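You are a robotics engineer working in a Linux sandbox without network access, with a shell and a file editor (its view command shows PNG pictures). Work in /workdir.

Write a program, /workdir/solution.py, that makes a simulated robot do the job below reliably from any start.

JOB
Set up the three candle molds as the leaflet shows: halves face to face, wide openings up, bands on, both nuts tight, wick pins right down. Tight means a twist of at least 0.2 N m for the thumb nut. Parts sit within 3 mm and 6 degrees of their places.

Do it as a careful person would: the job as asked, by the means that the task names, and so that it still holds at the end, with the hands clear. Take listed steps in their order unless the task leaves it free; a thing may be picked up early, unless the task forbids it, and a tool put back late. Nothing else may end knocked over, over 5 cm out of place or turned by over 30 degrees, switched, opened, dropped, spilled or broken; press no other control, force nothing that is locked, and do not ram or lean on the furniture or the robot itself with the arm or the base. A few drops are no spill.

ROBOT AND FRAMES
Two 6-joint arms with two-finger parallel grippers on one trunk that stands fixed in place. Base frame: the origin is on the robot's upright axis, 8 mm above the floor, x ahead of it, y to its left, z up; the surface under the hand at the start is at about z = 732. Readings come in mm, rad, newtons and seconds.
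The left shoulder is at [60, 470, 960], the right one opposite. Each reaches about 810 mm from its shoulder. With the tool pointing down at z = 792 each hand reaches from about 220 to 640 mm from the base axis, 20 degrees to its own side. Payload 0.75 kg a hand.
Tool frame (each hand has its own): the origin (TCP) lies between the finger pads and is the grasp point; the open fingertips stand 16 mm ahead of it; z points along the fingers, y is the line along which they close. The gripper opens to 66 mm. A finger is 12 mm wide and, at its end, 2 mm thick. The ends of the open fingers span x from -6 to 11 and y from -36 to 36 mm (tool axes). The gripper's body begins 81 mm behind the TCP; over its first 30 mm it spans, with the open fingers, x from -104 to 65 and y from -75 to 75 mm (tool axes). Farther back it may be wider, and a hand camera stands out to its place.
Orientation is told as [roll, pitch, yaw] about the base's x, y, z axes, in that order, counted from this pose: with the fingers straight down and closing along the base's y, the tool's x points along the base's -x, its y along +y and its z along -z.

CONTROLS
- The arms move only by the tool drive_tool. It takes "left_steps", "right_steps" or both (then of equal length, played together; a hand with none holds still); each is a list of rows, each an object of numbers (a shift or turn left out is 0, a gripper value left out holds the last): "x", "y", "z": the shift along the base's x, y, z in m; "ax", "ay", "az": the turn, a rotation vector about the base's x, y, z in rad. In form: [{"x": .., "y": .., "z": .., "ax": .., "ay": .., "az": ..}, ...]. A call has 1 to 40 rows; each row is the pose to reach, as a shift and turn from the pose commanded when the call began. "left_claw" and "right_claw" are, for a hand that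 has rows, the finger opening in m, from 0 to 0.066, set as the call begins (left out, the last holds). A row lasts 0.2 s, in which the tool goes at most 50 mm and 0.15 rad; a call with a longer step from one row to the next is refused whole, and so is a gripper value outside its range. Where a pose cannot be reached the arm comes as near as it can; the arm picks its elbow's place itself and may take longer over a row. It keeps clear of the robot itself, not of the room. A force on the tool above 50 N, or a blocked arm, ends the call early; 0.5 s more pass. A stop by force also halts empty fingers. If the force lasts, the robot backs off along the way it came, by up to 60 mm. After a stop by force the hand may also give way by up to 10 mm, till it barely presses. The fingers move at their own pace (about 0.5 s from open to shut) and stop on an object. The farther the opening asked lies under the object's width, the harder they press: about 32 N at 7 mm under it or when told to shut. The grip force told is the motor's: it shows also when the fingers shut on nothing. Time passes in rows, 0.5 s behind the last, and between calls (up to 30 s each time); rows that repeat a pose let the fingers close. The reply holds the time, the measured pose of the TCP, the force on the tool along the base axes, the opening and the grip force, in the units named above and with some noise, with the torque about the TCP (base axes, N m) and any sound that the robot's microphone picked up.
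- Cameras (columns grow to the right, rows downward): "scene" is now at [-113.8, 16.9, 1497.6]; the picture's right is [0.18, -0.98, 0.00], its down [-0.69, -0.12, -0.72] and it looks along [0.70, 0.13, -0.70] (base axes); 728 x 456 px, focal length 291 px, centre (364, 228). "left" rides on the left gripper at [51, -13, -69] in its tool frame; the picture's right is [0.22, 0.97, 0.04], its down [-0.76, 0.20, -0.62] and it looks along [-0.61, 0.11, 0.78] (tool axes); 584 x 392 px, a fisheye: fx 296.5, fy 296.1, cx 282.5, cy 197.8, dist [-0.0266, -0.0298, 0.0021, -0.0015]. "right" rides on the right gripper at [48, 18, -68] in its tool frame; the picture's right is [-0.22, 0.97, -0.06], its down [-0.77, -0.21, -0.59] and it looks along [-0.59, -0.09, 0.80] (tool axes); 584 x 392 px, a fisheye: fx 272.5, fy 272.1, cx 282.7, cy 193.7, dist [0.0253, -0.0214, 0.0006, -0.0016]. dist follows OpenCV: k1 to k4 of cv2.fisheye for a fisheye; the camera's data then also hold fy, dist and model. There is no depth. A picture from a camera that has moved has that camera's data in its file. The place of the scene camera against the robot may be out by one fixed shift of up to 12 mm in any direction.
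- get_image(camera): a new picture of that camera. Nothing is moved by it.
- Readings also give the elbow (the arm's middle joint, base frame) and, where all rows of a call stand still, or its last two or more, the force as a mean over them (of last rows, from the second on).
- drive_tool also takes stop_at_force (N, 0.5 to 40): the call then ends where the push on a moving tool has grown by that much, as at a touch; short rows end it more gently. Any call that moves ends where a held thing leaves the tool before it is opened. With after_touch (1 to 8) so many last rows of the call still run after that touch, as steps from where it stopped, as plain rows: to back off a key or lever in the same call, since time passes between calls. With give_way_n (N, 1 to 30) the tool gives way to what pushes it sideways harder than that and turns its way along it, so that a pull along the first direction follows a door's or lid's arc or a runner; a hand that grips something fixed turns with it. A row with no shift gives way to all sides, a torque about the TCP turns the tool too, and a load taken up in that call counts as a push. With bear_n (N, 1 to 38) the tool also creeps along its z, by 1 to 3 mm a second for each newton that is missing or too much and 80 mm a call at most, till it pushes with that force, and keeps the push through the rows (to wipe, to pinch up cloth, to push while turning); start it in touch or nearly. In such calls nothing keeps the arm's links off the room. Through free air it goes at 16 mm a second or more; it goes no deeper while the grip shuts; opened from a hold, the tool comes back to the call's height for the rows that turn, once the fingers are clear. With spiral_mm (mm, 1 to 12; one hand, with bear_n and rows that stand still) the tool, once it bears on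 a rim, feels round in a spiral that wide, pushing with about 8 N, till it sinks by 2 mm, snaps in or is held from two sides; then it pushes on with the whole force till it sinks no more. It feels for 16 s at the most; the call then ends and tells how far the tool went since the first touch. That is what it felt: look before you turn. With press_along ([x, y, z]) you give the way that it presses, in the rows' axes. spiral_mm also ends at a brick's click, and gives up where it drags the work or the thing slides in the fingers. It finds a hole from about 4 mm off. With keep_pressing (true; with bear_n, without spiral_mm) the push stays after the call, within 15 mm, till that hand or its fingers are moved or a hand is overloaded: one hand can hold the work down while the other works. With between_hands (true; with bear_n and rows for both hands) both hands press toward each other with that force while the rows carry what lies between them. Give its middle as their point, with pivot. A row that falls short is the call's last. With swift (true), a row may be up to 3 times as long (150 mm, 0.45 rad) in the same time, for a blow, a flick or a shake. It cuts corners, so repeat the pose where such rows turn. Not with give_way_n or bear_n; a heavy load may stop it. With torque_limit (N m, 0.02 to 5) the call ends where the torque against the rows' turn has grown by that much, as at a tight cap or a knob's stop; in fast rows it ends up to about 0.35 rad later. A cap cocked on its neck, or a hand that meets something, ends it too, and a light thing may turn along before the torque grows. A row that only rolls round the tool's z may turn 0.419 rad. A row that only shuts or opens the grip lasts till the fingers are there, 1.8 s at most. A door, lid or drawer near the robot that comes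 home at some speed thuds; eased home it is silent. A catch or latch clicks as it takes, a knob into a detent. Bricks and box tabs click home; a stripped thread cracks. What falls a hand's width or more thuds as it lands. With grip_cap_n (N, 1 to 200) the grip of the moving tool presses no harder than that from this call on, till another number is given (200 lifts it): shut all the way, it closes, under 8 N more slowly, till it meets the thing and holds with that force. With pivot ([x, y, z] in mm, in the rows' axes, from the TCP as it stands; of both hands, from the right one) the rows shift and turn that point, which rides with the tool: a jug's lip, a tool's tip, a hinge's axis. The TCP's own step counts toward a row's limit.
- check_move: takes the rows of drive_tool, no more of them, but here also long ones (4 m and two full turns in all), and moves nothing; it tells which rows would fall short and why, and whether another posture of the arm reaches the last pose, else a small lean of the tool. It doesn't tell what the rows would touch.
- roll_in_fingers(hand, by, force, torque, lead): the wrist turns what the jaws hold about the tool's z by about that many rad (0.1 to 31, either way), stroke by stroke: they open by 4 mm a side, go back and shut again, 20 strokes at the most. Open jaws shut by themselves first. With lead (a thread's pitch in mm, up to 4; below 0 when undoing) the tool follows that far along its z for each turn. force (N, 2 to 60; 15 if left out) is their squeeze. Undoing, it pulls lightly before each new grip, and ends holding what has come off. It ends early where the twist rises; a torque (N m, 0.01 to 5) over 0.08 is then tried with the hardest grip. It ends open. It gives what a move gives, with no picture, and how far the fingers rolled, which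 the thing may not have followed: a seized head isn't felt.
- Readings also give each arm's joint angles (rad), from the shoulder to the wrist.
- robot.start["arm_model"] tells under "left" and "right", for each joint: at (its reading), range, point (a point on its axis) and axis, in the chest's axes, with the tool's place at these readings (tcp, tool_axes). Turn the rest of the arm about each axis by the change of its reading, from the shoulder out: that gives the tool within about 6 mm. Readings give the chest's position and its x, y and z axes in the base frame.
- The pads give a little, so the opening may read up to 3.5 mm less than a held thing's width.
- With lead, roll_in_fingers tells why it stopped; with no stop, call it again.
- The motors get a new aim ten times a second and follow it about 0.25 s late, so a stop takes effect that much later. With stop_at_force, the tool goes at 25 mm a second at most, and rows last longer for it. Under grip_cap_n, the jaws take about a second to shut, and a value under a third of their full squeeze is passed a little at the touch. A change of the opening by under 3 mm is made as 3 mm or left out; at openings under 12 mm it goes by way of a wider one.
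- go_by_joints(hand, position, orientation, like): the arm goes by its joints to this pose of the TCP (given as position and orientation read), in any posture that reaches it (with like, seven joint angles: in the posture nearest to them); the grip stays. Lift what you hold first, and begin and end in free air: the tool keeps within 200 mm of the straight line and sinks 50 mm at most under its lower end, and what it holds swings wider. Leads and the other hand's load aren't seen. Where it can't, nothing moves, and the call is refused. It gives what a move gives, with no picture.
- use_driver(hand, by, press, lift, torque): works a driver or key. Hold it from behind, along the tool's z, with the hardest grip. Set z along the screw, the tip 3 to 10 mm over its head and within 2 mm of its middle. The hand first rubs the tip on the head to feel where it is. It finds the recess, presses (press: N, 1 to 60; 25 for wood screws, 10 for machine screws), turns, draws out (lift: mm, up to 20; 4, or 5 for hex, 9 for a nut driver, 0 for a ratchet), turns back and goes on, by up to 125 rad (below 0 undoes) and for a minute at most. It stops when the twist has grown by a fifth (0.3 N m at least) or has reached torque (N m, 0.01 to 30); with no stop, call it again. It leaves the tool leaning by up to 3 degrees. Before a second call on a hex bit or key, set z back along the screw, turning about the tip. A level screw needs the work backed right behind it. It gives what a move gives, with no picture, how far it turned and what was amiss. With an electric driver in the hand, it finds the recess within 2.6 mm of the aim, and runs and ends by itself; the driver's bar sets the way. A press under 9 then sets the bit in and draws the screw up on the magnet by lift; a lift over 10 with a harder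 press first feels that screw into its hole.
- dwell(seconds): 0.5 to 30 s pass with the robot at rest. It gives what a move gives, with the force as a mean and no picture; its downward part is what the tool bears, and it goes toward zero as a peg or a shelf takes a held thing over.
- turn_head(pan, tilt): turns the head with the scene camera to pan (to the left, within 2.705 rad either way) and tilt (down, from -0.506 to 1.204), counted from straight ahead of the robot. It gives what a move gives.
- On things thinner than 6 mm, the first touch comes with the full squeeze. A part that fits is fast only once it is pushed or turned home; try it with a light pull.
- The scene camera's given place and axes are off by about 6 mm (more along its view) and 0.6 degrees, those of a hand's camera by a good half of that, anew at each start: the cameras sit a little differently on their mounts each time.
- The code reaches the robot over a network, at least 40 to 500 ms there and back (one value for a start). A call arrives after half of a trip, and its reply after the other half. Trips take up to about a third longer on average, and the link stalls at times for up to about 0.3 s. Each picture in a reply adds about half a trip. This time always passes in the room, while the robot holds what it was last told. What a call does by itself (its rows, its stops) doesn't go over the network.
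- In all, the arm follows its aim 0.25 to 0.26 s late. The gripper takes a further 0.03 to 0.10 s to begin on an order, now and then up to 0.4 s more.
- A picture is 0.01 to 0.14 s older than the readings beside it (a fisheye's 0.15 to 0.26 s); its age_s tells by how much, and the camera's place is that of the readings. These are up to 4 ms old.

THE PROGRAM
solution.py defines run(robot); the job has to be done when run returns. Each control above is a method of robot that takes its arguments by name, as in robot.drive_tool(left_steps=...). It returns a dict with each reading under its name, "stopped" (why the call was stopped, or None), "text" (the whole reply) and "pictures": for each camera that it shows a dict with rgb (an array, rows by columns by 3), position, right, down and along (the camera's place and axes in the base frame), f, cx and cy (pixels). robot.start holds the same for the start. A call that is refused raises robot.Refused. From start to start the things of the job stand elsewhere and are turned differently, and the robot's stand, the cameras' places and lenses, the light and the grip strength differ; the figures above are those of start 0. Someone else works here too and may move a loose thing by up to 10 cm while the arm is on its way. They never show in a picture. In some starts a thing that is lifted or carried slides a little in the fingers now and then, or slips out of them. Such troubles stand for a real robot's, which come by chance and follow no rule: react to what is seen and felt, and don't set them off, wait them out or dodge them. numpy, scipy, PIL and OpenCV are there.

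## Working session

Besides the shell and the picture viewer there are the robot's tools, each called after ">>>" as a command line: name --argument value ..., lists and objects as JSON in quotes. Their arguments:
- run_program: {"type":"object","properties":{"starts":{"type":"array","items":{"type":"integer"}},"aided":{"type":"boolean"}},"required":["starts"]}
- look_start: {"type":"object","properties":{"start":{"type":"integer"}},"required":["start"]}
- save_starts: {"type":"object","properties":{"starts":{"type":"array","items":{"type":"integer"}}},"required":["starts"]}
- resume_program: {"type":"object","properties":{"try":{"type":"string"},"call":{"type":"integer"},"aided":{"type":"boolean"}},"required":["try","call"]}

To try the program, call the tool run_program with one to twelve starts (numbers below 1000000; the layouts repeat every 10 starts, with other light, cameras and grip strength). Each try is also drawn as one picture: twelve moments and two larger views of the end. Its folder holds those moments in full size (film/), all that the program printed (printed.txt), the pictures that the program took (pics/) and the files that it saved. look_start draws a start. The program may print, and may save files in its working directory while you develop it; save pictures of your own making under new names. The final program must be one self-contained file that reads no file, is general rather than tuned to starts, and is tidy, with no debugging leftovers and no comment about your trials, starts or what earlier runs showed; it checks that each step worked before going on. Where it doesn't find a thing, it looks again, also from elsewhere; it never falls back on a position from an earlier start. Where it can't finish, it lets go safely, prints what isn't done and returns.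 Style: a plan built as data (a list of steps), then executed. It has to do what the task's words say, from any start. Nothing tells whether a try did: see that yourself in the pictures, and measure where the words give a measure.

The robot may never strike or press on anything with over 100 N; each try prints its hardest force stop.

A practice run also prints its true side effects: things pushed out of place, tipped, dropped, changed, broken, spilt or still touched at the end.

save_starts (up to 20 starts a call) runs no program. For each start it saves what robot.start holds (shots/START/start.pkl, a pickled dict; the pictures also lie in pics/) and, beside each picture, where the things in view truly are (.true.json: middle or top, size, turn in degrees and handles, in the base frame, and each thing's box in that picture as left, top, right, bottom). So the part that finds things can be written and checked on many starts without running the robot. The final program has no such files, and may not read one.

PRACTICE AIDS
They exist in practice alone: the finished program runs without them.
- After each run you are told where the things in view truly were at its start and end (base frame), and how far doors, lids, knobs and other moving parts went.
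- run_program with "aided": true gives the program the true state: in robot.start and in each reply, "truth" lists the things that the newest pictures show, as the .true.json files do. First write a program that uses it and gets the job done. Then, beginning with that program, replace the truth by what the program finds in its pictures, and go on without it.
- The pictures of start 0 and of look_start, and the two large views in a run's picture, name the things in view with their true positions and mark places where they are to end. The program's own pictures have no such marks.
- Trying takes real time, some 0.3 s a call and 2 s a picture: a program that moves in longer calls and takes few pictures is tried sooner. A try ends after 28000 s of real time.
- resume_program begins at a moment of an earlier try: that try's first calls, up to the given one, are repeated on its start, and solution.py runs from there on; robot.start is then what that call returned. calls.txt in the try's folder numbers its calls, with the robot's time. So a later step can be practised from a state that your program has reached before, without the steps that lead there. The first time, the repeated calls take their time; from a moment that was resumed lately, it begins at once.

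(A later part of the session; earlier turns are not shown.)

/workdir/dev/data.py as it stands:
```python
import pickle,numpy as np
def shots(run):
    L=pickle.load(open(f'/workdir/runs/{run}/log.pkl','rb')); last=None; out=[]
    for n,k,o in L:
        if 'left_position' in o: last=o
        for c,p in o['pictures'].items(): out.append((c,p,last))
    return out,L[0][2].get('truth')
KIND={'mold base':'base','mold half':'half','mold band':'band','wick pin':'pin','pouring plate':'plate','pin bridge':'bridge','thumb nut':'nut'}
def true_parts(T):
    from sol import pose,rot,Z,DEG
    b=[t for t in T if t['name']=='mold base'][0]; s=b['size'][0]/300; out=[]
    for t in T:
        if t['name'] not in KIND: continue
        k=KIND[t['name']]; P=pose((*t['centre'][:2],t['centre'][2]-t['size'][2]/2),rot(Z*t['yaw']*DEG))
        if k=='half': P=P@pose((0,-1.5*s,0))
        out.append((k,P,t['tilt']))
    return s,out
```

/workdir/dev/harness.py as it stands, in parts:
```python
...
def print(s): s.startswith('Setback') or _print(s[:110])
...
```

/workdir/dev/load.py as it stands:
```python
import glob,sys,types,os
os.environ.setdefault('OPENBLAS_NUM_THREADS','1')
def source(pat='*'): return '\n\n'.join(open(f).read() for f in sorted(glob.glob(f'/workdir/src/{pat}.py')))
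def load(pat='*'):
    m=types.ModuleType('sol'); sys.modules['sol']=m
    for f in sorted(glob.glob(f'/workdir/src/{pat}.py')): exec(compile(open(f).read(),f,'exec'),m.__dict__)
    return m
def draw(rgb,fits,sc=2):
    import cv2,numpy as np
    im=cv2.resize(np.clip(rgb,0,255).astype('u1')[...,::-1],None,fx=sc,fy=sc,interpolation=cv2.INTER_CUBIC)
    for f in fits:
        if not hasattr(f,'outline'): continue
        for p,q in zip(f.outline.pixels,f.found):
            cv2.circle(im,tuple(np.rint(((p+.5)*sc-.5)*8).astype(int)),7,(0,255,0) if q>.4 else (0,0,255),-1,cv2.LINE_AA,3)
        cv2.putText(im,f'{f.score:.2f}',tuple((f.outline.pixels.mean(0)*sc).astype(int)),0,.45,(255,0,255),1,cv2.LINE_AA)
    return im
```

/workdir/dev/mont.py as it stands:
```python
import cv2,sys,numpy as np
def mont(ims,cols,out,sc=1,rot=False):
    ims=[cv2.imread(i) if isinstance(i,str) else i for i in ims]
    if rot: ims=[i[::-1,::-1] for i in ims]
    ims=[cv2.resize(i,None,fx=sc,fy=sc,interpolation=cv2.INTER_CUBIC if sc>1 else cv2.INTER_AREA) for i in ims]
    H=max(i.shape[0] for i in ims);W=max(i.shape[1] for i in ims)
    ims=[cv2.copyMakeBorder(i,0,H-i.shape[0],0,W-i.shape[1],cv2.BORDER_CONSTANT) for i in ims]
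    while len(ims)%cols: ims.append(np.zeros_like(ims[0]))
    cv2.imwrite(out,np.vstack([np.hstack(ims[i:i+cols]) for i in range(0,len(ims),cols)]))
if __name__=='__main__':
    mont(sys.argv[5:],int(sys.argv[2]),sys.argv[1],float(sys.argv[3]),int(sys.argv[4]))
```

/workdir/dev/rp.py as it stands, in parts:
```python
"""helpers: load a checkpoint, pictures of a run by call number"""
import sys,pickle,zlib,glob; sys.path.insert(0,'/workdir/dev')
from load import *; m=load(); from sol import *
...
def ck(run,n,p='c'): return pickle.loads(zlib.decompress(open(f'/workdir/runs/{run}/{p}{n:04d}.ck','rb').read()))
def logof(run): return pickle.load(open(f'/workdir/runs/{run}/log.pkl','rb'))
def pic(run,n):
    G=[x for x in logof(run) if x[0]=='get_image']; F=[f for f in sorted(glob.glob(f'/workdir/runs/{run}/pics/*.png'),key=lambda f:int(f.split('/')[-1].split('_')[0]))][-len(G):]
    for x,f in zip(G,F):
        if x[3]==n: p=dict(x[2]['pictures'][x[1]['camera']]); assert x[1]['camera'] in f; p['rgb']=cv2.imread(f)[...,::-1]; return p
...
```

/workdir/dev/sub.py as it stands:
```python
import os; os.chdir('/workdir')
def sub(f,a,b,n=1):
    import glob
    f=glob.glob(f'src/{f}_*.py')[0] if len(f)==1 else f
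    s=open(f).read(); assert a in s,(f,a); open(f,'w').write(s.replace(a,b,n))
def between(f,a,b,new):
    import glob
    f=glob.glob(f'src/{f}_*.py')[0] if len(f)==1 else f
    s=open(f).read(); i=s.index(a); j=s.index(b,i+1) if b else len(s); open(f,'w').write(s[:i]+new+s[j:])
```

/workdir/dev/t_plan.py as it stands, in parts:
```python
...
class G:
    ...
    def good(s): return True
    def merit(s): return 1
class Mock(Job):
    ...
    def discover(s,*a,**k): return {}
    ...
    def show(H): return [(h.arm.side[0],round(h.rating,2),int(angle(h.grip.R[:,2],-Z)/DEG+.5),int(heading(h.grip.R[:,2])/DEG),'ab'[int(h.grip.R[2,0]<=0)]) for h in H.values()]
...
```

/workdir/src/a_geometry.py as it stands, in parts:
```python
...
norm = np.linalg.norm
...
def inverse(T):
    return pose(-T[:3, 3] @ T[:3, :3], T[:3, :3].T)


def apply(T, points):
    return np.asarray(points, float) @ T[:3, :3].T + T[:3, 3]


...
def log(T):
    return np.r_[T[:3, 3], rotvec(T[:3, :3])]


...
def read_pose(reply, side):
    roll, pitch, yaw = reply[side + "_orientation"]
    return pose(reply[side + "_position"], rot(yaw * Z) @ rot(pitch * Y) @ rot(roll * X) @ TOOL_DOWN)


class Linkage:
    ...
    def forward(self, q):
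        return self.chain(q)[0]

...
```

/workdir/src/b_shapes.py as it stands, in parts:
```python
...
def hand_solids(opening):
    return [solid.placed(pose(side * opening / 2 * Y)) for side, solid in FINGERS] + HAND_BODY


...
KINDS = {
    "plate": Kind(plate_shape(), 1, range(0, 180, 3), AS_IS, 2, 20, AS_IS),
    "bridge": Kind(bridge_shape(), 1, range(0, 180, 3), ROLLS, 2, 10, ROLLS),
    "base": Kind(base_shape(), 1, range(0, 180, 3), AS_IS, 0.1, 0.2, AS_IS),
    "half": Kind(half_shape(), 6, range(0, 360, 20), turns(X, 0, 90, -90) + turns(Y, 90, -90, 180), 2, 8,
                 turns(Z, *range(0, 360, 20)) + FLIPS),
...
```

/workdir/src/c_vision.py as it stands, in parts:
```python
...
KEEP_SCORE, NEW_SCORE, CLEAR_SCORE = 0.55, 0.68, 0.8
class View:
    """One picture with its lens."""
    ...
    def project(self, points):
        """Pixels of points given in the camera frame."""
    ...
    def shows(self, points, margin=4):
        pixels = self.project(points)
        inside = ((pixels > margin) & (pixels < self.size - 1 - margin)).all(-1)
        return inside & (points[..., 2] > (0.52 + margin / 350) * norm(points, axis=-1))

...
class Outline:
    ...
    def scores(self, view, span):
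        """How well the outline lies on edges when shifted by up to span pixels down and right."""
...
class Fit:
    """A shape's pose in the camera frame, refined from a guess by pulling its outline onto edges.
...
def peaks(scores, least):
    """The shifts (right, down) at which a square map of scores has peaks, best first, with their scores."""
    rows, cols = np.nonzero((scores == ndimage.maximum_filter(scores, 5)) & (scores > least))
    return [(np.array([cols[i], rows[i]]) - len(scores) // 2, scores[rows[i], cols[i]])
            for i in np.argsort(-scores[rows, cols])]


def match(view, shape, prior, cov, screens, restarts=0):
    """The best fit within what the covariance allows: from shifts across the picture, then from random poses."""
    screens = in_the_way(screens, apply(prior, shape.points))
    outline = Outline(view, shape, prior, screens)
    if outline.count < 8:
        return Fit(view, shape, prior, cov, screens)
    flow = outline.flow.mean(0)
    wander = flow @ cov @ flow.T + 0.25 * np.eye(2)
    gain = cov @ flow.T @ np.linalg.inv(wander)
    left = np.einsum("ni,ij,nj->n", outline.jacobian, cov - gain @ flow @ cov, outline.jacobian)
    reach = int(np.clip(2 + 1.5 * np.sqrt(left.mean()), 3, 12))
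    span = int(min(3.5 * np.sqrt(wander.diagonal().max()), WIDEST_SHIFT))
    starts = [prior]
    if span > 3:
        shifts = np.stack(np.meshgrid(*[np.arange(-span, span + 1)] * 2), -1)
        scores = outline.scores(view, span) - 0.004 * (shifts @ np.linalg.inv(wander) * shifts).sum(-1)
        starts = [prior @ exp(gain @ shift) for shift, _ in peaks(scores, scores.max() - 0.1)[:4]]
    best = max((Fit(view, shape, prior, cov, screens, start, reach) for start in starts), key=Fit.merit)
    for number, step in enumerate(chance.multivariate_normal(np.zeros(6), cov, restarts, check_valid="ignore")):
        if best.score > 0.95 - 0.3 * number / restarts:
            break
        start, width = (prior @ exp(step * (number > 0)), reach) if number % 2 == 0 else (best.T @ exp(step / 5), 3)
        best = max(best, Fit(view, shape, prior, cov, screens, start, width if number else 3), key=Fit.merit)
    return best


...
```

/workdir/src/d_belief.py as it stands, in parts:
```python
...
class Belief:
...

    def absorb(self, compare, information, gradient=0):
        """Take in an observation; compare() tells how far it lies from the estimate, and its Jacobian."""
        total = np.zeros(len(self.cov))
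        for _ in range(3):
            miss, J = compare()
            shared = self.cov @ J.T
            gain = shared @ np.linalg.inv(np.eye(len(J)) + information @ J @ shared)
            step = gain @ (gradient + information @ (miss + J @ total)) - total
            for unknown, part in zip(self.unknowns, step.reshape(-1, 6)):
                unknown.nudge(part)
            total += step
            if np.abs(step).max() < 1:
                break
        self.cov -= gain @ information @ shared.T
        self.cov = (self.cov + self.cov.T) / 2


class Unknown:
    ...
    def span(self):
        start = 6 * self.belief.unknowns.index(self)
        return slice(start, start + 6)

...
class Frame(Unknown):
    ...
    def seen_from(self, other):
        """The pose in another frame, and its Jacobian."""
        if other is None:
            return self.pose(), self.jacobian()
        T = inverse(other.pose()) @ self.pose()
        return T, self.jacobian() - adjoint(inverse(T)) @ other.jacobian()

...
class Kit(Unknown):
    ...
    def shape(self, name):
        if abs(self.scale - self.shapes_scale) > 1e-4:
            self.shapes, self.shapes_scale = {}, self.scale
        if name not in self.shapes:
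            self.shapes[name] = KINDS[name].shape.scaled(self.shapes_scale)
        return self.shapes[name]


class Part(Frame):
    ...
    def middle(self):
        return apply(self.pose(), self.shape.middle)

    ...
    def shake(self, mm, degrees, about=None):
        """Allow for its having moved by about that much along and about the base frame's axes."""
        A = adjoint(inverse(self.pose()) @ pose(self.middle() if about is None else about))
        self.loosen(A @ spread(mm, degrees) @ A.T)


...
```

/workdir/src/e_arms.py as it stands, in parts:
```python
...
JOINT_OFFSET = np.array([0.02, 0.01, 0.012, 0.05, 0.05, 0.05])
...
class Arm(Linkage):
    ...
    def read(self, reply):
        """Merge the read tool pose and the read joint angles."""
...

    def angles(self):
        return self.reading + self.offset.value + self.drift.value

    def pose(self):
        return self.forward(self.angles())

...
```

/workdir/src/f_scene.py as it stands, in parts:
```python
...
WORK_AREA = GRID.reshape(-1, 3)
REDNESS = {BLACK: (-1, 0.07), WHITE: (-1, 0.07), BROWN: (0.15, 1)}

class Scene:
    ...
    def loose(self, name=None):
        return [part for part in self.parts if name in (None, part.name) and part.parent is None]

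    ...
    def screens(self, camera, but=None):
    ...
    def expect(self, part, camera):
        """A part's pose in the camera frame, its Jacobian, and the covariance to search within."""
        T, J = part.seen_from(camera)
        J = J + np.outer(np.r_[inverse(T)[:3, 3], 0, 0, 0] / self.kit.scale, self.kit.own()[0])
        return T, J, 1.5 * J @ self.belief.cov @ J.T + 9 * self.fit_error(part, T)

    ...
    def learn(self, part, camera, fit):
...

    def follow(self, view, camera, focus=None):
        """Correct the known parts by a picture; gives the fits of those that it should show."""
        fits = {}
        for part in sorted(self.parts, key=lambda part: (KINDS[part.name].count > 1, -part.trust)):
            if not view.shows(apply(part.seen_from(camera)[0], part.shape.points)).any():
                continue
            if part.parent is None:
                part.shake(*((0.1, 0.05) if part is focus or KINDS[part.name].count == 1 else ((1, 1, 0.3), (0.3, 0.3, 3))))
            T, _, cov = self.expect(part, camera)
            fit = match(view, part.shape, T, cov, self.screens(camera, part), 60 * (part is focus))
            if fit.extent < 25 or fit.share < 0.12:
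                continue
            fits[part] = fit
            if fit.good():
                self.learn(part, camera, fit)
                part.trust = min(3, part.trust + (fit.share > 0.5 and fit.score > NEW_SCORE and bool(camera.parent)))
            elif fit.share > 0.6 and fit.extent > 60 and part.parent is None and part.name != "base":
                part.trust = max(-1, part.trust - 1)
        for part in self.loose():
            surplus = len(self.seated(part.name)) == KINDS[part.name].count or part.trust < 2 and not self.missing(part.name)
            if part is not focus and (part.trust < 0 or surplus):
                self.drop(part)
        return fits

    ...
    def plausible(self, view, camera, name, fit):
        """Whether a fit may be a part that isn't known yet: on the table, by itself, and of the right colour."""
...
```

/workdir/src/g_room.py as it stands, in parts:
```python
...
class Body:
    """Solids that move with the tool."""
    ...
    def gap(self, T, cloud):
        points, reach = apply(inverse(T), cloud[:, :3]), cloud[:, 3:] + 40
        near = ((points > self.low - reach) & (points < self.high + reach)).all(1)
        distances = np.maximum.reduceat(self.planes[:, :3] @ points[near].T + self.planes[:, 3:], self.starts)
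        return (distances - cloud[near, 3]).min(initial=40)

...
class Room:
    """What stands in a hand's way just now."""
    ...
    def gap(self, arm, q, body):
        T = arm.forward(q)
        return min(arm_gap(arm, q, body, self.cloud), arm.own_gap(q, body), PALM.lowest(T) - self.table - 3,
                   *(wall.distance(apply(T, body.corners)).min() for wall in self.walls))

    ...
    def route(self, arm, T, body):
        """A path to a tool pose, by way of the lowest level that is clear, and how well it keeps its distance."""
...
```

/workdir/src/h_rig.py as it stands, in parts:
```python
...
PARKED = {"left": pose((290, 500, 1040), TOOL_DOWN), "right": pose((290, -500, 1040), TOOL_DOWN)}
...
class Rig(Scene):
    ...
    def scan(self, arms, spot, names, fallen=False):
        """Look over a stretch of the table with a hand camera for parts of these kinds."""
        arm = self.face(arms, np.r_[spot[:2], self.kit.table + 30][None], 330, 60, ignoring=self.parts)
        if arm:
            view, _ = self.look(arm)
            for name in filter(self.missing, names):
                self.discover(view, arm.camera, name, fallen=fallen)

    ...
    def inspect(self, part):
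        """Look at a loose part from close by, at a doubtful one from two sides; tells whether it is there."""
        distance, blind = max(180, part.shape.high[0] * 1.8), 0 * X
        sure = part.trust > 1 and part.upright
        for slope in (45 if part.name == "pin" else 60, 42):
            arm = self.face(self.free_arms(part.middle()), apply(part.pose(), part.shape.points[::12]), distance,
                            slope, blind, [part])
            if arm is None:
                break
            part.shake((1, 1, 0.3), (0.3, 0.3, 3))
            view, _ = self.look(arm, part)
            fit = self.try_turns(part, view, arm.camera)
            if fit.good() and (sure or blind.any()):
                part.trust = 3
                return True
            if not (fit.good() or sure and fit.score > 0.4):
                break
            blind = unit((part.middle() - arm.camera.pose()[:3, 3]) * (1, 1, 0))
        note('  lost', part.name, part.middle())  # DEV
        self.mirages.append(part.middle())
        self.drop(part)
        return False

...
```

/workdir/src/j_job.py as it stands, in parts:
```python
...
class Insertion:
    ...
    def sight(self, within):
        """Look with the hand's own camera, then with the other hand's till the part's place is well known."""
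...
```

```bash
cd /workdir && for s in 17 19; do echo "--- $s"; grep "DROP\|TRUTH\|KNOWN\|SETBACK\|hand over\|lost" runs/025_start$s/trace.txt | sed 's/ [0-9]*s / /; s/ width.*//; s/\.[0-9]\([] ]\)/\1/g; s/, /,/g; s/  */ /g' | cut -c1-130 | tr '\n' '|'; echo; done; echo; tail -12 runs/025_start10/trace.txt | cut -c1-170; echo;  tail -9 runs/025_start17/trace.txt | cut -c1-170; echo; awk '$1>=94 && $1<=104' runs/025_start12/trace.txt | cut -c1-200
```

```text
--- 17
38 DROP bridge [328 94 932]|44 TRUTH [324,93,756]y-100t90|44 KNOWN [325 89 757]1|48 hand over 1.00 [326 74 963] up [0 -0 0]|68 DROP bridge [383 -182 948]|73 TRUTH [291,-176,756]y-84t90|73 KNOWN [ 289 -174 777]1|79 hand over 1.00 [283 -6 942] up [-0 -0 0]|129 DROP nut [381 -257 933]|134 TRUTH [336,-271,755]y5t0|134 KNOWN [344 -84 755]3 [ 340 -273 752]1 [ 524 -297 762]1|146 DROP nut [429 -344 919]|151 TRUTH [336,-271,755]y5t0|151 KNOWN [ 338 -274 755]3 [ 446 -318 751]1 [ 569 -194 765]1|181 DROP band [420 -59 887]|186 TRUTH [533,-99,763]y41t0 [558,-170,763]y94t0 [498,-45,761]y-83t168|186 KNOWN [ 560 -173 762]3 [ 534 -101 762]3 [500 -48 761]1|190 SETBACK the band isn't where it was|209 DROP band [416 -181 883]|214 TRUTH [533,-99,763]y41t0 [576,-220,763]y93t0 [373,-255,755]y95t0|214 KNOWN [ 559 -173 764]1 [ 535 -102 763]3 [ 375 -258 754]1 [ 579 -223 761]1|244 DROP half [340 278 843]|250 TRUTH [703,459,796]y76t0 [341,423,796]y-3t0 [295,128,796]y-135t0 [634,543,804]y-94t0 [780,437,796]y80t0 [377,255,758]y-79t87|250 KNOWN [298 125 796]3 [639 542 808]3 [706 456 798]3 [344 422 796]3 [782 434 798]2 [381 253 757]1|262 DROP half [414 223 845]|267 TRUTH [703,459,796]y76t0 [341,423,796]y-3t0 [295,128,796]y-135t0 [427,218,786]y-77t79 [780,437,796]y80t0 [377,255,758]y-79t87|267 KNOWN [298 125 796]3 [706 457 798]3 [344 421 796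]3 [783 435 798]2 [381 250 754]2 [430 215 785]1|297 DROP pin [393 -109 974]|303 TRUTH [612,-89,830]y-75t2 [470,-97,758]y-99t85 [645,-213,830]y-75t2|303 KNOWN [615 -92 829]3 [ 649 -219 827]3 [478 -97 755]1|316 DROP pin [346 -99 976]|321 TRUTH [220,-113,753]y160t87 [470,-97,758]y-99t85 [645,-213,830]y-75t2|321 KNOWN [ 650 -218 828]3 [473 -99 758]3 [ 221 -114 753]1|335 SETBACK x there is no place for the pin|
--- 19
30 lost bridge [422 31 764]|43 SETBACK the bridge can't be reached|62 SETBACK the bridge can't be reached|89 SETBACK the bridge isn't where it was|121 SETBACK the bridge isn't where it was|121 SETBACK GAVE UP bridge|138 DROP nut [347 -365 918]|143 TRUTH [311,-101,750]y0t0|143 KNOWN [ 334 -110 749]2 [ 300 -312 746]1|163 SETBACK the nut can't be put there as it is held|200 DROP nut [416 -341 921]|206 TRUTH [376,-321,756]y43t90|206 KNOWN [ 388 -334 756]3 [ 510 -299 761]1 [ 552 -454 759]1|250 DROP band [393 -75 914]|256 TRUTH [362,-38,766]y148t90 [536,-296,758]y-169t0 [533,-414,756]y126t12|256 KNOWN [ 549 -319 758]3 [ 539 -436 759]3 [384 -62 787]1|268 DROP band [353 -273 864]|274 TRUTH [362,-38,766]y148t90 [536,-296,758]y-169t0 [316,-258,750]y-47t0|274 KNOWN [ 546 -318 760]1 [386 -52 769]3 [ 326 -268 754]1|317 SETBACK the half isn't where it was|339 SETBACK the half isn't where it was|361 SETBACK the half isn't where it was|381 SETBACK the half isn't where it was|381 SETBACK GAVE UP half|399 DROP pin [342 -81 950]|407 TRUTH [399,-124,748]y57t87 [594,-286,819]y-81t2 [603,-345,819]y-81t2|407 KNOWN [ 605 -312 822]3 [ 611 -372 822]3 [ 417 -140 753]1 [ 839 -116 757]1|423 DROP pin [317 -196 970]|427 TRUTH [399,-124,748]y57t87 [479,-234,755]y76t95 [603,-345,819]y-81t2|427 KNOWN [ 611 -372 822]3 [ 418 -141 753]0 [ 840 -117 757]0|442 SETBACK x there is no place for the pin|

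311 875s   look left base:0.94/0
314 885s TRUTH [443, -227, 737]y-16t87 [242, -237, 737]y166t87 [638, -274, 806]y-101t3
314 885s KNOWN [ 635 -282  807]3 [ 440 -232  735]3
316 894s   look right base:0.84/1 *pin:0.87/1
316 894s   turns pin 0.91 by 0 next 0
316 894s pick pin [638.5 -280.8 805.4] right rating 1.00 lean 15.00 width 14.40 camera above
318 900s   look right *pin:0.91/1
323 908s   width 12.70 of 14.40
325 910s   look right *pin:0.92/3
325 910s GOT pin
326 916s TEXT heard: thud, thud | stopped in row 26 (right hand): the held thing left the tool; the commanded pose is now the measured one
326 916s SETBACK x the pin has slipped out

323 932s   turns pin 0.91 by 0 next 0
323 932s pick pin [653.2 -214.9 826.9] right rating 0.93 lean 30.00 width 16.10 camera above
325 938s   look right base:0.94/0 *pin:0.95/2
327 940s   look right base:0.97/0 *pin:0.96/0
331 946s   width 14.30 of 16.10
333 948s   look right base:0.96/0 *pin:0.98/0 half:0.08/1
333 948s GOT pin
335 955s SETBACK x there is no place for the pin
338 962s TEXT heard: thud, thud, thud

95 308s   look right *bridge:0.78/0
96 308s   look right *bridge:0.79/0
96 308s GOT bridge
97 311s TEXT stopped in row 6 (left hand): the arm was blocked; the commanded pose is now the measured one
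97 311s SETBACK x a move ended early: stopped in row 6 (left hand): the arm was blocked; the commanded pose is now the measured one
98 313s TEXT stopped in row 5 (left hand): the arm was blocked; the commanded pose is now the measured one
99 315s TEXT stopped in row 7 (right hand): the force on the tool passed its limit at 51 N (the readings are from after the stop); the commanded pose is now the measured one
101 325s ===== 15 drop test nut cpu 81
103 332s   look left base:0.98/0 *nut:0.97/2
103 332s   turns nut 0.97 by 0 next 0
103 332s pick nut [287.1 -243.2 742.7] right rating 1.00 lean 0.00 width 28.62 camera above
104 339s   route merit -7.17 right [287.4 -491.5 1040.8] [287.1 -243.2 800.4] [262.2 473.5 1050.4] 110 0 125 -39.84 18 0.52 2 8 10
104 339s SETBACK there is no clear way for the hand
```

```bash
cd /workdir && python3 - <<'E'
import sys; sys.path.insert(0,'dev')
from rp import *
ims=[]
for s in (10,12,17,19):
    run=f'025_start{s}'; L=open(f'runs/{run}/trace.txt').read().split('\n'); i=[k for k,l in enumerate(L) if 'GOT nut' in l][0]
    n=int([l for l in L[i:] if ' look ' in l][0].split()[0])
    j=ck(run,n,'l'); p=pic(run,n); v=View(p)
    side=[x for x in logof(run) if x[3]==n][0][1]['camera']; arm=j.arms[side=='right']
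    nut=j.focus
    if nut is None: continue
    T=nut.seen_from(arm.camera)[0]; c=v.project(apply(T,nut.shape.middle)); r=int(34*280/norm(T[:3,3]))
    im=cv2.getRectSubPix(np.ascontiguousarray(p['rgb'][...,::-1]),(2*r,2*r),tuple(c))
    ims.append(cv2.resize(im,(300,300),interpolation=cv2.INTER_CUBIC))
mont(ims,4,'v/a.png')
E
```

```text
(no output)
```

View /workdir/v/a.png

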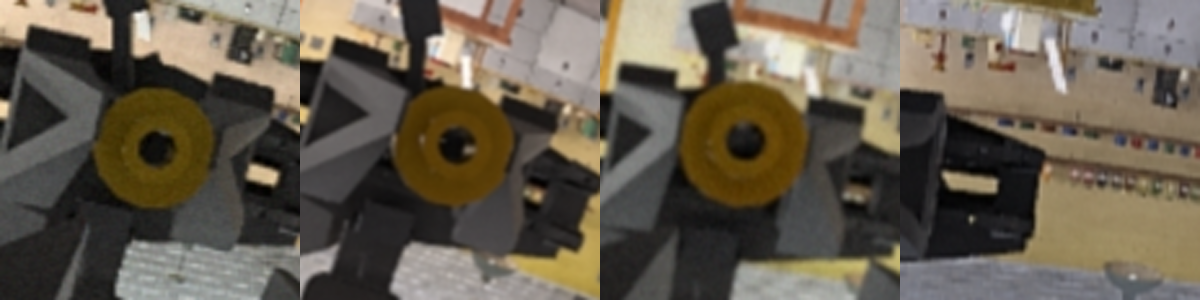

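```bash
cd /workdir && head -50 runs/025_start19/trace.txt | sed 's/ up .*//; s/  */ /g' | cut -c1-200; python3 - <<'E'
import sys; sys.path.insert(0,'dev')
from rp import *
run='025_start19'
for f in sorted(glob.glob(f'runs/{run}/l*.ck'))[:14]:
    n=int(f[-7:-3]); j=ck(run,n,'l')
    print(n,j.kit.value[:2],*[np.round(a.offset.value*1000).astype(int) for a in j.arms], j.base.middle().round())
L=logof(run)
for a in j.arms:
    p=dict(L[0][2]['pictures'][a.side]); p['rgb']=np.zeros((9,9,3)); print(log(inverse(inverse(read_pose(L[0][2],a.side))@View(p).given)@a.camera.value)*(1,1,1,57,57,57))
E
```

```text
0 0s ===== 0 find the parts cpu 0
6 8s found plate [513.1 25.7 753.6] 0.85
6 8s found bridge [416.7 46.3 753.0] 0.88
6 8s found base [604.6 57.6 810.8] 0.97
7 8s leaflet [755.9 -207.0 770.7 217.0]
9 37s look left bridge:0.38/35 base:0.27/5
9 37s found bridge [341.9 18.0 768.2] 0.89
9 37s found half [286.0 154.8 801.2] 0.72
9 37s found half [395.3 259.7 777.3] 0.79
12 56s look right base:0.97/4 bridge:0.02/2 half:0.04/1 half:0.23/4
12 56s found half [460.9 282.2 787.5] 0.96
12 56s found half [341.9 176.7 784.9] 0.94
12 56s found half [385.9 330.8 787.4] 0.94
12 56s found pin [608.5 -241.8 813.2] 0.88
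12 56s found pin [636.0 -317.6 817.7] 0.92
12 56s found nut [320.3 -100.8 743.7] 1.00
12 56s found band [553.2 -311.0 746.3] 0.89
14 69s look left plate:0.49/38 base:0.18/6
14 69s found half [720.1 207.7 761.2] 0.97
16 78s look right base:0.95/1 half:0.15/18
16 78s found half [691.4 60.8 789.9] 0.93
16 78s found half [809.9 253.1 786.2] 0.77
16 78s found pin [621.4 -358.9 815.0] 0.94
16 78s found nut [385.7 -252.4 746.7] 0.94
18 89s look left plate:0.18/1 base:0.39/20 half:0.16/13 half:0.64/39 half:0.25/21
18 89s found half [776.0 174.5 795.8] 0.94
18 89s found half [776.2 358.7 786.1] 0.94
20 99s look right base:0.98/0 half:0.19/5
20 99s found band [542.6 -425.5 756.5] 0.81
20 99s found band [490.9 -225.5 756.0] 0.77
22 110s look left half:0.05/0 half:0.05/3 half:0.11/16 half:0.73/49
22 110s found half [354.6 265.9 795.8] 0.94
24 119s look right base:0.98/0 bridge:0.06/7 half:0.87/48 half:0.16/8 half:0.08/5
24 119s found half [824.3 397.2 796.2] 0.93
26 124s look left base:0.27/5 bridge:0.13/1 half:0.11/0 half:0.04/2 half:0.19/12 half:0.27/10 half:0.16/9 half:0.24/5 half:0.10/1
26 124s found half [284.3 127.1 787.8] 0.99
26 124s found half [328.7 280.6 775.7] 0.97
26 124s found half [398.2 230.5 776.1] 0.97
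26 124s ===== 1 bring the base within reach cpu 82
26 124s scale 99.90 table 743.20 plate3[511 7] bridge2[421 32] base3[609 36] half2[479 270] half1[359 166] half0[407 321] pin3[ 603 -248] pin3[ 608 -308] nut2[ 332 -108] band1[ 548 -315] half0[702 45]
26 124s ===== 12 drop test bridge cpu 82
28 129s look left plate:0.72/39 base:0.30/5 *bridge:0.15/3 half:0.06/0 nut:0.05/1 half:0.06/5 half:0.29/12 half:0.12/2 half:0.01/0
28 129s turns bridge 0.41 by 0 next 0.14
30 136s look left plate:0.40/27 base:0.29/5 *bridge:0.45/3 nut:0.52/4 half:0.00/0 band:0.33/8 half:0.65/54 band:0.30/19 band:0.25/21 half:0.16/2 half:0.09/3 half:0.31/21 half:0.12/6 half:0.71/39
30 136s turns bridge 0.45 by 0 next 0.43
30 136s lost bridge [422.3 31.1 764.2]
32 141s look left base:0.26/8 half:0.10/3 nut:0.06/0
32 141s found bridge [348.3 2.6 762.1] 0.85
34 161s look left base:0.30/12 *bridge:0.88/9 nut:0.05/2
34 161s turns bridge 0.88 by 0 next 0.79
9 [  1.01 735.82] [0 0 0 0 0 0] [0 0 0 0 0 0] [604.  57. 810.]
12 [  1.02 739.41] [-15   5   7  -4  52 -30] [0 0 0 0 0 0] [618.  70. 815.]
14 [  1.01 740.73] [-49   5  10 -27  66 -46] [-23   6 -13   9  14  37] [598.  51. 816.]
16 [  1.02 738.16] [-67  -4   9  13  45 -75] [-28  10 -15   3  16  45] [605.  50. 814.]
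18 [  1.01 743.62] [-70  -4   9  11  45 -84] [-31   9 -22  19   8  26] [599.  50. 818.]
20 [  1.01 743.54] [-82  -5  12  22  21 -77] [-38  11 -25  16   9  30] [605.  48. 818.]
22 [  1. 746.] [-93  -2  12  11  14 -80] [-35   6 -22  32  16  13] [600.  45. 820.]
24 [  1.   746.53] [-98  -3  13  16   6 -77] [-38   6 -23  33  17  12] [602.  44. 821.]
26 [  1.   746.92] [-97   0  11   6   7 -66] [-41   5 -19  27  10  17] [602.  43. 821.]
28 [  1.  743.2] [-125   12   23  -23  -53  -18] [-54  11 -21  27  11  18] [609.  36. 817.]
30 [  1.   744.37] [-121   16   12  -17  -44  -20] [-57   9 -21  27  11  18] [611.  34. 818.]
32 [  1.   744.37] [-121   16   12  -17  -44  -20] [-57   9 -21  27  11  18] [611.  34. 818.]
34 [  1.01 743.43] [-108    4    9   11  -28  -28] [-62  12 -26  28  13  18] [616.  34. 818.]
36 [  1.   744.16] [-110    3    7   14  -27  -28] [-64  11 -25  27  12  18] [617.  32. 819.]
[-5.    1.43 -0.37  0.99 -0.07 -0.23]
[-1.12 -2.72  3.6   0.22  0.1   0.3 ]
```

```bash
cd /workdir && python3 dev/mont.py v/a.png 2 0.6 0 runs/025_start19/o0009.jpg runs/025_start19/o0014.jpg; cat dev/t_survey.py
```

```text
import sys,time; sys.path.insert(0,'dev')
from load import *; m=load('[a-f]*'); from sol import *
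from data import *; from mont import mont
np.set_printoptions(precision=1,suppress=True,linewidth=220)
for st in sys.argv[1:]:
    L=pickle.load(open(f'runs/005_start{st}/log.pkl','rb'))
    S,T=shots(f'005_start{st}'); s,parts=true_parts(T); sc=Scene(L[0][2]); t=time.time(); ims=[]
    c,p,r=[x for x in S if x[0]=='scene'][1]; v=View(p); head=Frame(sc.belief,None,v.given,spread(9,.6))
    for a in sc.arms: a.read(r)
    F={}
    for n in ('plate','bridge','base'): F.update(sc.discover(v,head,n))
    ims.append(draw(v.rgb,F.values(),2)[200:592,430:1014]); print(st,'scene',[(k.name,round(f.score,2)) for k,f in F.items()],round(time.time()-t,1))
    for a in sc.arms:
        Q=[(View(p),r) for c,p,r in S if c==a.side]
        a.camera.value=find_mount([(v,66) for v,r in Q[:2]],a.camera.value); A=adjoint(inverse(a.camera.value)); a.camera.loosen(A@spread(.4,.3)@A.T)
        for v,r in Q:
            for b in sc.arms: b.read(r)
            F=sc.follow(v,a.camera)
            for n in KINDS:
                if sum(p.trust>1 or KINDS[n].count==1 for p in sc.named(n))<KINDS[n].count: F.update(sc.discover(v,a.camera,n))
            ims.append(draw(v.rgb,F.values(),1))
    print('   t',round(time.time()-t,1),'s',round(sc.kit.scale,3),round(s,3),'tab',round(sc.kit.table,1),parts[0][1][2,3],*[a.offset.value*1e3 for a in sc.arms])
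    out=[];used=set()
    for p in sc.parts:
        c=[(norm(apply(P,p.shape.middle)-p.middle()),i) for i,(k,P,_) in enumerate(parts) if k==p.name]; d,i=min(c) if c else (999,0)
        if d<15: used.add(i); out.append(f'{p.name}{p.trust}:{d:.1f}'+('' if p.name in('nut','pin') else f'/{wrap(heading(p.pose()[:3,0])-heading(parts[i][1][:3,0]),(2 if p.name=="half" else 1)*np.pi)/DEG:.0f}'))
        else: out.append(f'?{p.name}{p.trust}{p.middle().round()}')
    print('  ',*sorted(out),'MISSING',[(k,P[:2,3].round()) for i,(k,P,_) in enumerate(parts) if i not in used])
    mont(ims,3,f'v/s{st}.png')
```

View /workdir/v/a.png

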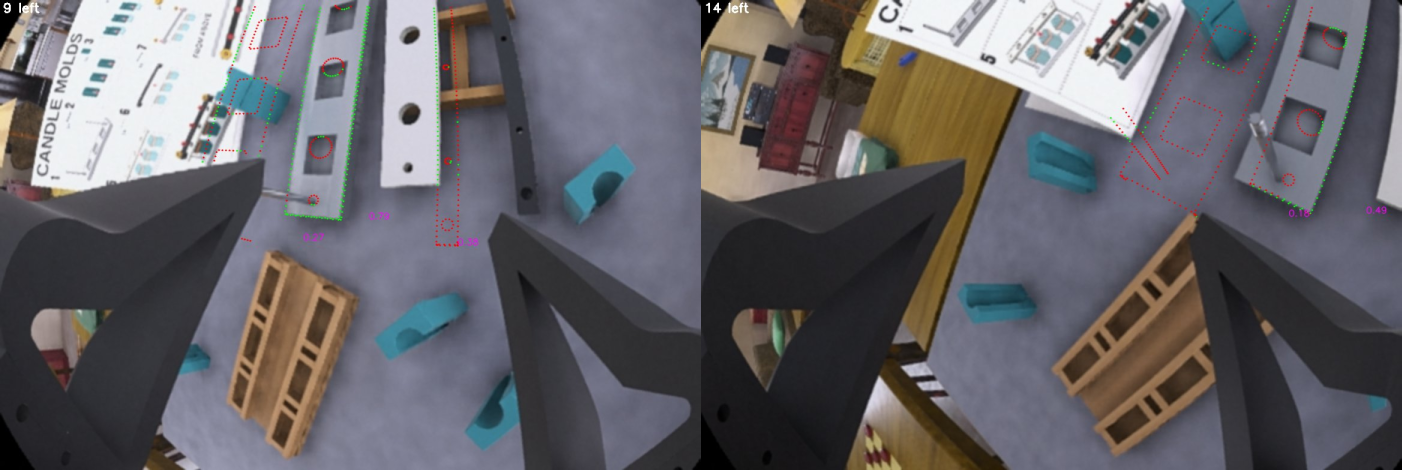

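```bash
cd /workdir && cat > dev/t_lock.py <<'E'
"""first lock-on of each hand camera with random joint offsets"""
import sys,time; sys.path.insert(0,'dev')
from rp import *
m.note=lambda *a:0
rng=np.random.default_rng(int(sys.argv[1])); tot=Counter(); t0=time.time()
for d in sorted(glob.glob('runs/023*')+glob.glob('runs/025_start1[027]'))[int(sys.argv[1])%2::2]:
    run=d[5:]; L=logof(run); ns=[int(f[-7:-3]) for f in sorted(glob.glob(d+'/l*.ck'))]; fin=ck(run,ns[9],'l'); out=''
    for k,n in enumerate(ns[:2]):
        v=View(pic(run,n))
        for rep in range(int(sys.argv[2])):
            j=ck(run,n,'l'); j.mirages=[]; arm=j.arms[k]; arm.offset.value=fin.arms[k].offset.value+1.0*rng.normal(0,JOINT_OFFSET)
            f=j.follow(v,arm.camera)
            true=inverse(arm.forward(arm.reading+fin.arms[k].offset.value)@fin.arms[k].camera.value)
            e=norm(apply(true,fin.base.middle())-apply(inverse(arm.camera.pose()),j.base.middle()))
            r='none' if not any(x.good() for x in f.values()) else 'ok' if e<25 else 'BAD'; tot[r]+=1; out+={'ok':'.','none':'-','BAD':'X'}[r]
        out+=' '
    print(run,out,*[np.round(a.offset.value*1000).astype(int) for a in fin.arms])
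print(tot,time.time()-t0)
E
(python3 dev/t_lock.py 0 12 > /tmp/o1 & python3 dev/t_lock.py 1 12 > /tmp/o2; wait); cat /tmp/o1 /tmp/o2
python3 - <<'E'
import sys; sys.path.insert(0,'/workdir/dev')
from sub import sub,between
sub('d','''    def absorb(self''','''    def state(self):
        return [unknown.value for unknown in self.unknowns], self.cov.copy()

    def restore(self, state):
        self.cov = state[1].copy()
        for unknown, value in zip(self.unknowns, state[0]):
            unknown.value = value

    def absorb(self''')
sub('e','''    def angles(self):''','''    def calibrated(self):
        return self.offset.belief.cov.diagonal()[self.offset.span()].sum() < 0.9 * JOINT_OFFSET @ JOINT_OFFSET

    def angles(self):''')
between('f','    def follow(self','        for part in self.loose():\n            surplus','''    def fit_in_turn(self, view, camera, parts, focus):
        """Fit the parts one by one, learning from each; gives the fits of those that are in plain sight."""
        fits = {}
        for part in parts:
            T, _, cov = self.expect(part, camera)
            fit = match(view, part.shape, T, cov, self.screens(camera, part), 60 * (part is focus))
            if fit.extent > 25 and fit.share > 0.12:
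                fits[part] = fit
                if fit.good():
                    self.learn(part, camera, fit)
        return fits

    def fit_landmarks(self, view, camera, parts, focus):
        """The long parts can be taken for one another, so unless all of them fit, each gets its turn to be first."""
        before, outcomes = self.belief.state(), []
        for first in range(max(len(parts), 1)):
            self.belief.restore(before)
            fits = self.fit_in_turn(view, camera, parts[first:] + parts[:first], focus)
            merits = [fit.merit() for fit in fits.values() if fit.good()]
            outcomes.append((sum(merits), self.belief.state(), fits))
            if len(merits) in (0, len(fits)):
                break
        support, state, fits = max(outcomes, key=lambda outcome: outcome[0])
        if camera.parent and support < 1.3:
            self.belief.restore(before)
            if not camera.parent.calibrated():
                return None
        self.belief.restore(state)
        return fits

    def follow(self, view, camera, focus=None):
        """Correct the known parts by a picture; gives the fits of those that it should show."""
        shown = [part for part in sorted(self.parts, key=lambda part: -part.trust)
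                 if view.shows(apply(part.seen_from(camera)[0], part.shape.points)).any()]
        landmarks = [part for part in shown if KINDS[part.name].count == 1]
        for part in shown:
            if part.parent is None:
                part.shake(*((0.1, 0.05) if part is focus or part in landmarks else NUDGE))
        fits = self.fit_landmarks(view, camera, landmarks, focus)
        if fits is None:
            return {}
        fits.update(self.fit_in_turn(view, camera, [part for part in shown if part not in landmarks], focus))
        for part, fit in fits.items():
            if fit.good():
                part.trust = min(3, part.trust + (fit.share > 0.5 and fit.score > NEW_SCORE and bool(camera.parent)))
            elif fit.share > 0.6 and fit.extent > 60 and part.parent is None and part.name != "base":
                part.trust = max(-1, part.trust - 1)
''')
sub('f','''REDNESS = {''','''NUDGE = (1, 1, 0.3), (0.3, 0.3, 3)
REDNESS = {''')
sub('h','''part.shake((1, 1, 0.3), (0.3, 0.3, 3))''','''part.shake(*NUDGE)''')
sub('h','''            for name in filter(self.missing, names):''','''            for name in filter(self.missing, names if arm.calibrated() else ()):''')
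sub('c','''peaks(scores, scores.max() - 0.1)[:4]]''','''peaks(scores, scores.max() - 0.1 - span / 1000)[:4 + span // 10]]''')
E
(python3 dev/t_lock.py 0 12 > /tmp/o1 & python3 dev/t_lock.py 1 12 > /tmp/o2; wait); cat /tmp/o1 /tmp/o2 | sed 's/\[.*//'
```

```text
023_start21 ............ ............  [ 1  3  0 -1 10 16] [ -2   5  -3  -3  18 -21]
023_start23 ..X....-.... ............  [-15  10 -10  63  29 -10] [ 27   7  -7 -61   1  27]
023_start26 ............ ............  [-21   4   3  22 -12  46] [-11   5   2  15  47  13]
023_start28 ............ ............  [-2  7 -1 35 21 51] [ 23  10  -1 -39 -35  85]
025_start10 ............ ............  [-20   3  -3  20 -30 -17] [-22   4  -8  21  52  44]
025_start17 ............ ............  [  3   0  -1 -31 -25 -20] [ 13   3   0 -59  -9 -34]
Counter({'ok': 142, 'BAD': 1, 'none': 1}) 7.987017869949341
023_start22 ............ ............  [ -7   8 -10  36  19  15] [  5   3  -2  12 -15  -9]
023_start24 ............ ............  [  4   3   0 -30 -16   3] [ -6   2  -2  -3  13 -33]
023_start27 ............ ............  [  6   5  -2 -28 -19 -24] [ 18   8  -2 -61 -14 -33]
023_start29 ..........X. ............  [-22   6   3  53 -42  41] [-15  10  -8  31   3  19]
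025_start12 ............ ............  [-8  6 -9 36 18 16] [  2   0   0  10 -15  -8]
Counter({'ok': 119, 'BAD': 1}) 7.458819150924683
023_start21 ............ ............  
023_start23 ............ ............  
023_start26 ............ ............  
023_start28 ............ ............  
025_start10 ............ ............  
025_start17 ............ ............  
Counter({'ok': 144}) 9.916578769683838
023_start22 ............ ............  
023_start24 ............ ............  
023_start27 ............ ............  
023_start29 ............ ............  
025_start12 ............ ............  
Counter({'ok': 120}) 9.16349172592163
```

```bash
cd /workdir && python3 - <<'E'
import sys; sys.path.insert(0,'/workdir/dev')
from sub import sub,between
between('f','''    def fit_landmarks(''','''    def follow(self''','''    def fit_landmarks(self, view, camera, parts, focus):
        """The long parts can be taken for one another, so unless all of them fit, each gets its turn to be first.

        An arm's first picture counts only if two of them bear it out.
        """
        known = sum(KINDS[part.name].count == 1 for part in self.parts)
        needed = 0.65 * min(known, 2) if camera.parent and not camera.parent.calibrated() else 0
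        before, outcomes = self.belief.state(), []
        for first in range(max(len(parts), 1)):
            self.belief.restore(before)
            fits = self.fit_in_turn(view, camera, parts[first:] + parts[:first], focus)
            merits = [fit.merit() for fit in fits.values() if fit.good()]
            outcomes.append((sum(merits), self.belief.state(), fits))
            if len(merits) in (0, len(fits)):
                break
        _, state, fits = max(outcomes + [(needed, before, None)], key=lambda outcome: outcome[0])
        self.belief.restore(state)
        return fits

''')
sub('dev/t_lock.py','1.0*rng','1.5*rng')
E
(python3 dev/t_lock.py 2 30 > /tmp/o1 & python3 dev/t_lock.py 3 30 > /tmp/o2; wait); cat /tmp/o1 /tmp/o2 | sed 's/\[.*//'
python3 - <<'E'
import sys; sys.path.insert(0,'dev')
from rp import *
run='025_start19'; j=ck(run,9,'l'); f=j.follow(View(pic(run,9)),j.arms[0].camera); print([(p.name,round(x.score,2),round(x.surprise)) for p,x in f.items()],j.arms[0].offset.value*1000)
E
python3 dev/mont.py v/a.png 2 0.6 0 runs/025_start10/o0325.jpg runs/025_start10/o0311.jpg runs/025_start12/o0096.jpg runs/025_start10/o0074.jpg 2>&1 | tail -1; awk '$1>=71 && $1<=78 || $1>=304 && $1<=311' runs/025_start10/trace.txt | cut -c1-200
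```

```text
023_start21 ....-..-..........-.....-..... ........-.........-...........  
023_start23 .............................. ..........-.............-.....  
023_start26 ...-.......................... ............-.................  
023_start28 .............................. ........................--....  
025_start10 ......................-....... .-..............-..-.--.....-.  
025_start17 .............................. ...-.........---........-....-  
Counter({'ok': 335, 'none': 25}) 32.621671199798584
023_start22 .............................. ..............................  
023_start24 .............................. -............-........-.......  
023_start27 .............................. ...-..-...-....-..............  
023_start29 .............................. ...-..........................  
025_start12 .............................. ..............................  
Counter({'ok': 292, 'none': 8}) 29.174097061157227
[('plate', 0.88, 6), ('bridge', 0.88, 1), ('base', 0.99, 1)] [ -0.33   1.16  -1.76  55.18 -33.92  51.26]

71 242s TRUTH [417, -159, 745]y-69t180
71 242s KNOWN [ 414 -163  745]1
73 248s   look right plate:0.96/73 base:0.95/1 *bridge:0.98/0 nut:0.29/6
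73 248s   turns bridge 0.98 by 0 next 0.89
75 253s   look right plate:0.37/2 *bridge:0.87/3 nut:0.20/9
75 253s   turns bridge 0.87 by -180 next 0.75
77 260s   direct 0 stopover 0 leaves [1.0, 1.0, 1.0]
77 260s SETBACK the bridge can't be reached
304 860s DROP pin [320.9 -140.8 959.3]
305 863s TEXT heard: thud
307 866s   look right base:0.91/0
309 872s   look left base:0.99/0
311 875s   look left base:0.94/0
```

```bash
cd /workdir && python3 - <<'E'
import sys; sys.path.insert(0,'dev')
from rp import *
run='025_start12'; j=ck(run,96,'l')
for a in j.arms: print(a.side,a.pose()[:3,3],'z',a.pose()[:3,2],'x',a.pose()[:3,0],a.opening)
a=j.arms[0]; body=Body(hand_solids(a.opening)); room=Room(j,[None],j.arms[1]); me,path=room.route(a,PARKED['left'],body); print(me,room.why)
print([round(room.gap(a,q,body)) for q in [a.angles()]+path][:14]); print([a.forward(q)[:3,3].round().tolist() for q in path[:7]])
run='025_start10'; j=ck(run,307,'l'); v=View(pic(run,307)); a=j.arms[1]; j.follow(v,a.camera)
print([(p.middle(),p.trust) for p in j.loose('pin')], v.project(apply(inverse(a.camera.pose()),np.array([242,-237,737.]))))
cv2.imwrite('v/a.png',v.rgb[...,::-1])
E
```

```text
left [ 289.96   54.94 1038.94] z [ 0.44 -0.25 -0.86] x [-0.69  0.51 -0.5 ] 21.4
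right [ 369.18    0.04 1008.64] z [0.01 1.   0.07] x [-1.    0.    0.05] 15.8
1 (0, 0, 125, 3.4025226158191515, 0, 0.690122415743001, 2, 16, 2)
[3, 3, 14, 30, 40, 40, 40, 40, 40, 40, 40, 40, 40, 40]
[[290.0, 55.0, 1039.0], [315.0, 87.0, 1040.0], [336.0, 121.0, 1041.0], [352.0, 155.0, 1042.0], [365.0, 189.0, 1043.0], [375.0, 223.0, 1043.0], [380.0, 257.0, 1044.0]]
[(array([ 634.72, -282.19,  806.76]), 3), (array([ 439.69, -231.94,  735.19]), 3)] [238.01 229.68][ WARN:0@0.511] global loadsave.cpp:1063 imwrite_ Unsupported depth image for selected encoder is fallbacked to CV_8U.
```

View /workdir/v/a.png

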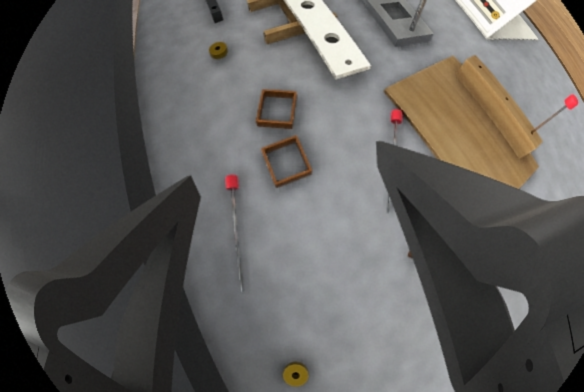

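```bash
cd /workdir && python3 - <<'E'
import sys; sys.path.insert(0,'dev')
from rp import *
run='025_start10'; j=ck(run,307,'l'); v=View(pic(run,307)); a=j.arms[1]; j.follow(v,a.camera)
F=[]; old=Fit.__init__
def init(s,*A,**k): old(s,*A,**k); F.append((s,A[2]))
Fit.__init__=init
j.discover(v,a.camera,'pin',fallen=True); C=a.camera.pose(); sh=j.kit.shape('pin')
print(Counter(tuple((apply(C@p,(0,0,125))[:2]/40).round()*40) for f,p in F))
for f,p in sorted(F,key=lambda x:-x[0].merit())[:8]: print(apply(C@f.T,(0,0,125)),(C@f.T)[:3,2],round(f.score,2),round(f.surprise),round(f.share,2),j.plausible(v,a.camera,'pin',f))
E
```

```text
Counter({(480.0, -200.0): 30, (240.0, -200.0): 8, (920.0, -240.0): 6, (880.0, -280.0): 3, (920.0, -200.0): 3, (680.0, -280.0): 3, (920.0, -280.0): 2, (880.0, -240.0): 2, (840.0, -280.0): 1, (800.0, -0.0): 1, (960.0, -200.0): 1})
[ 912.57 -260.98  725.83] [ 0.99  0.09 -0.06] 1.0 2 0.08 False
[ 898.88 -269.89  732.92] [ 1.    0.02 -0.01] 1.0 2 0.08 True
[ 876.38 -263.46  742.95] [0.99 0.11 0.02] 0.99 0 0.23 True
[ 474.02 -181.81  735.52] [0.55 0.83 0.07] 0.95 1 0.55 False
[ 472.46 -182.83  738.24] [0.56 0.83 0.05] 0.92 1 0.55 False
[ 472.47 -182.72  738.06] [0.56 0.83 0.05] 0.91 1 0.5 False
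[ 473.18 -182.33  736.96] [0.53 0.84 0.06] 0.9 0 0.5 False
[ 473.39 -182.62  737.34] [0.43 0.9  0.08] 0.73 1 0.49 False
```

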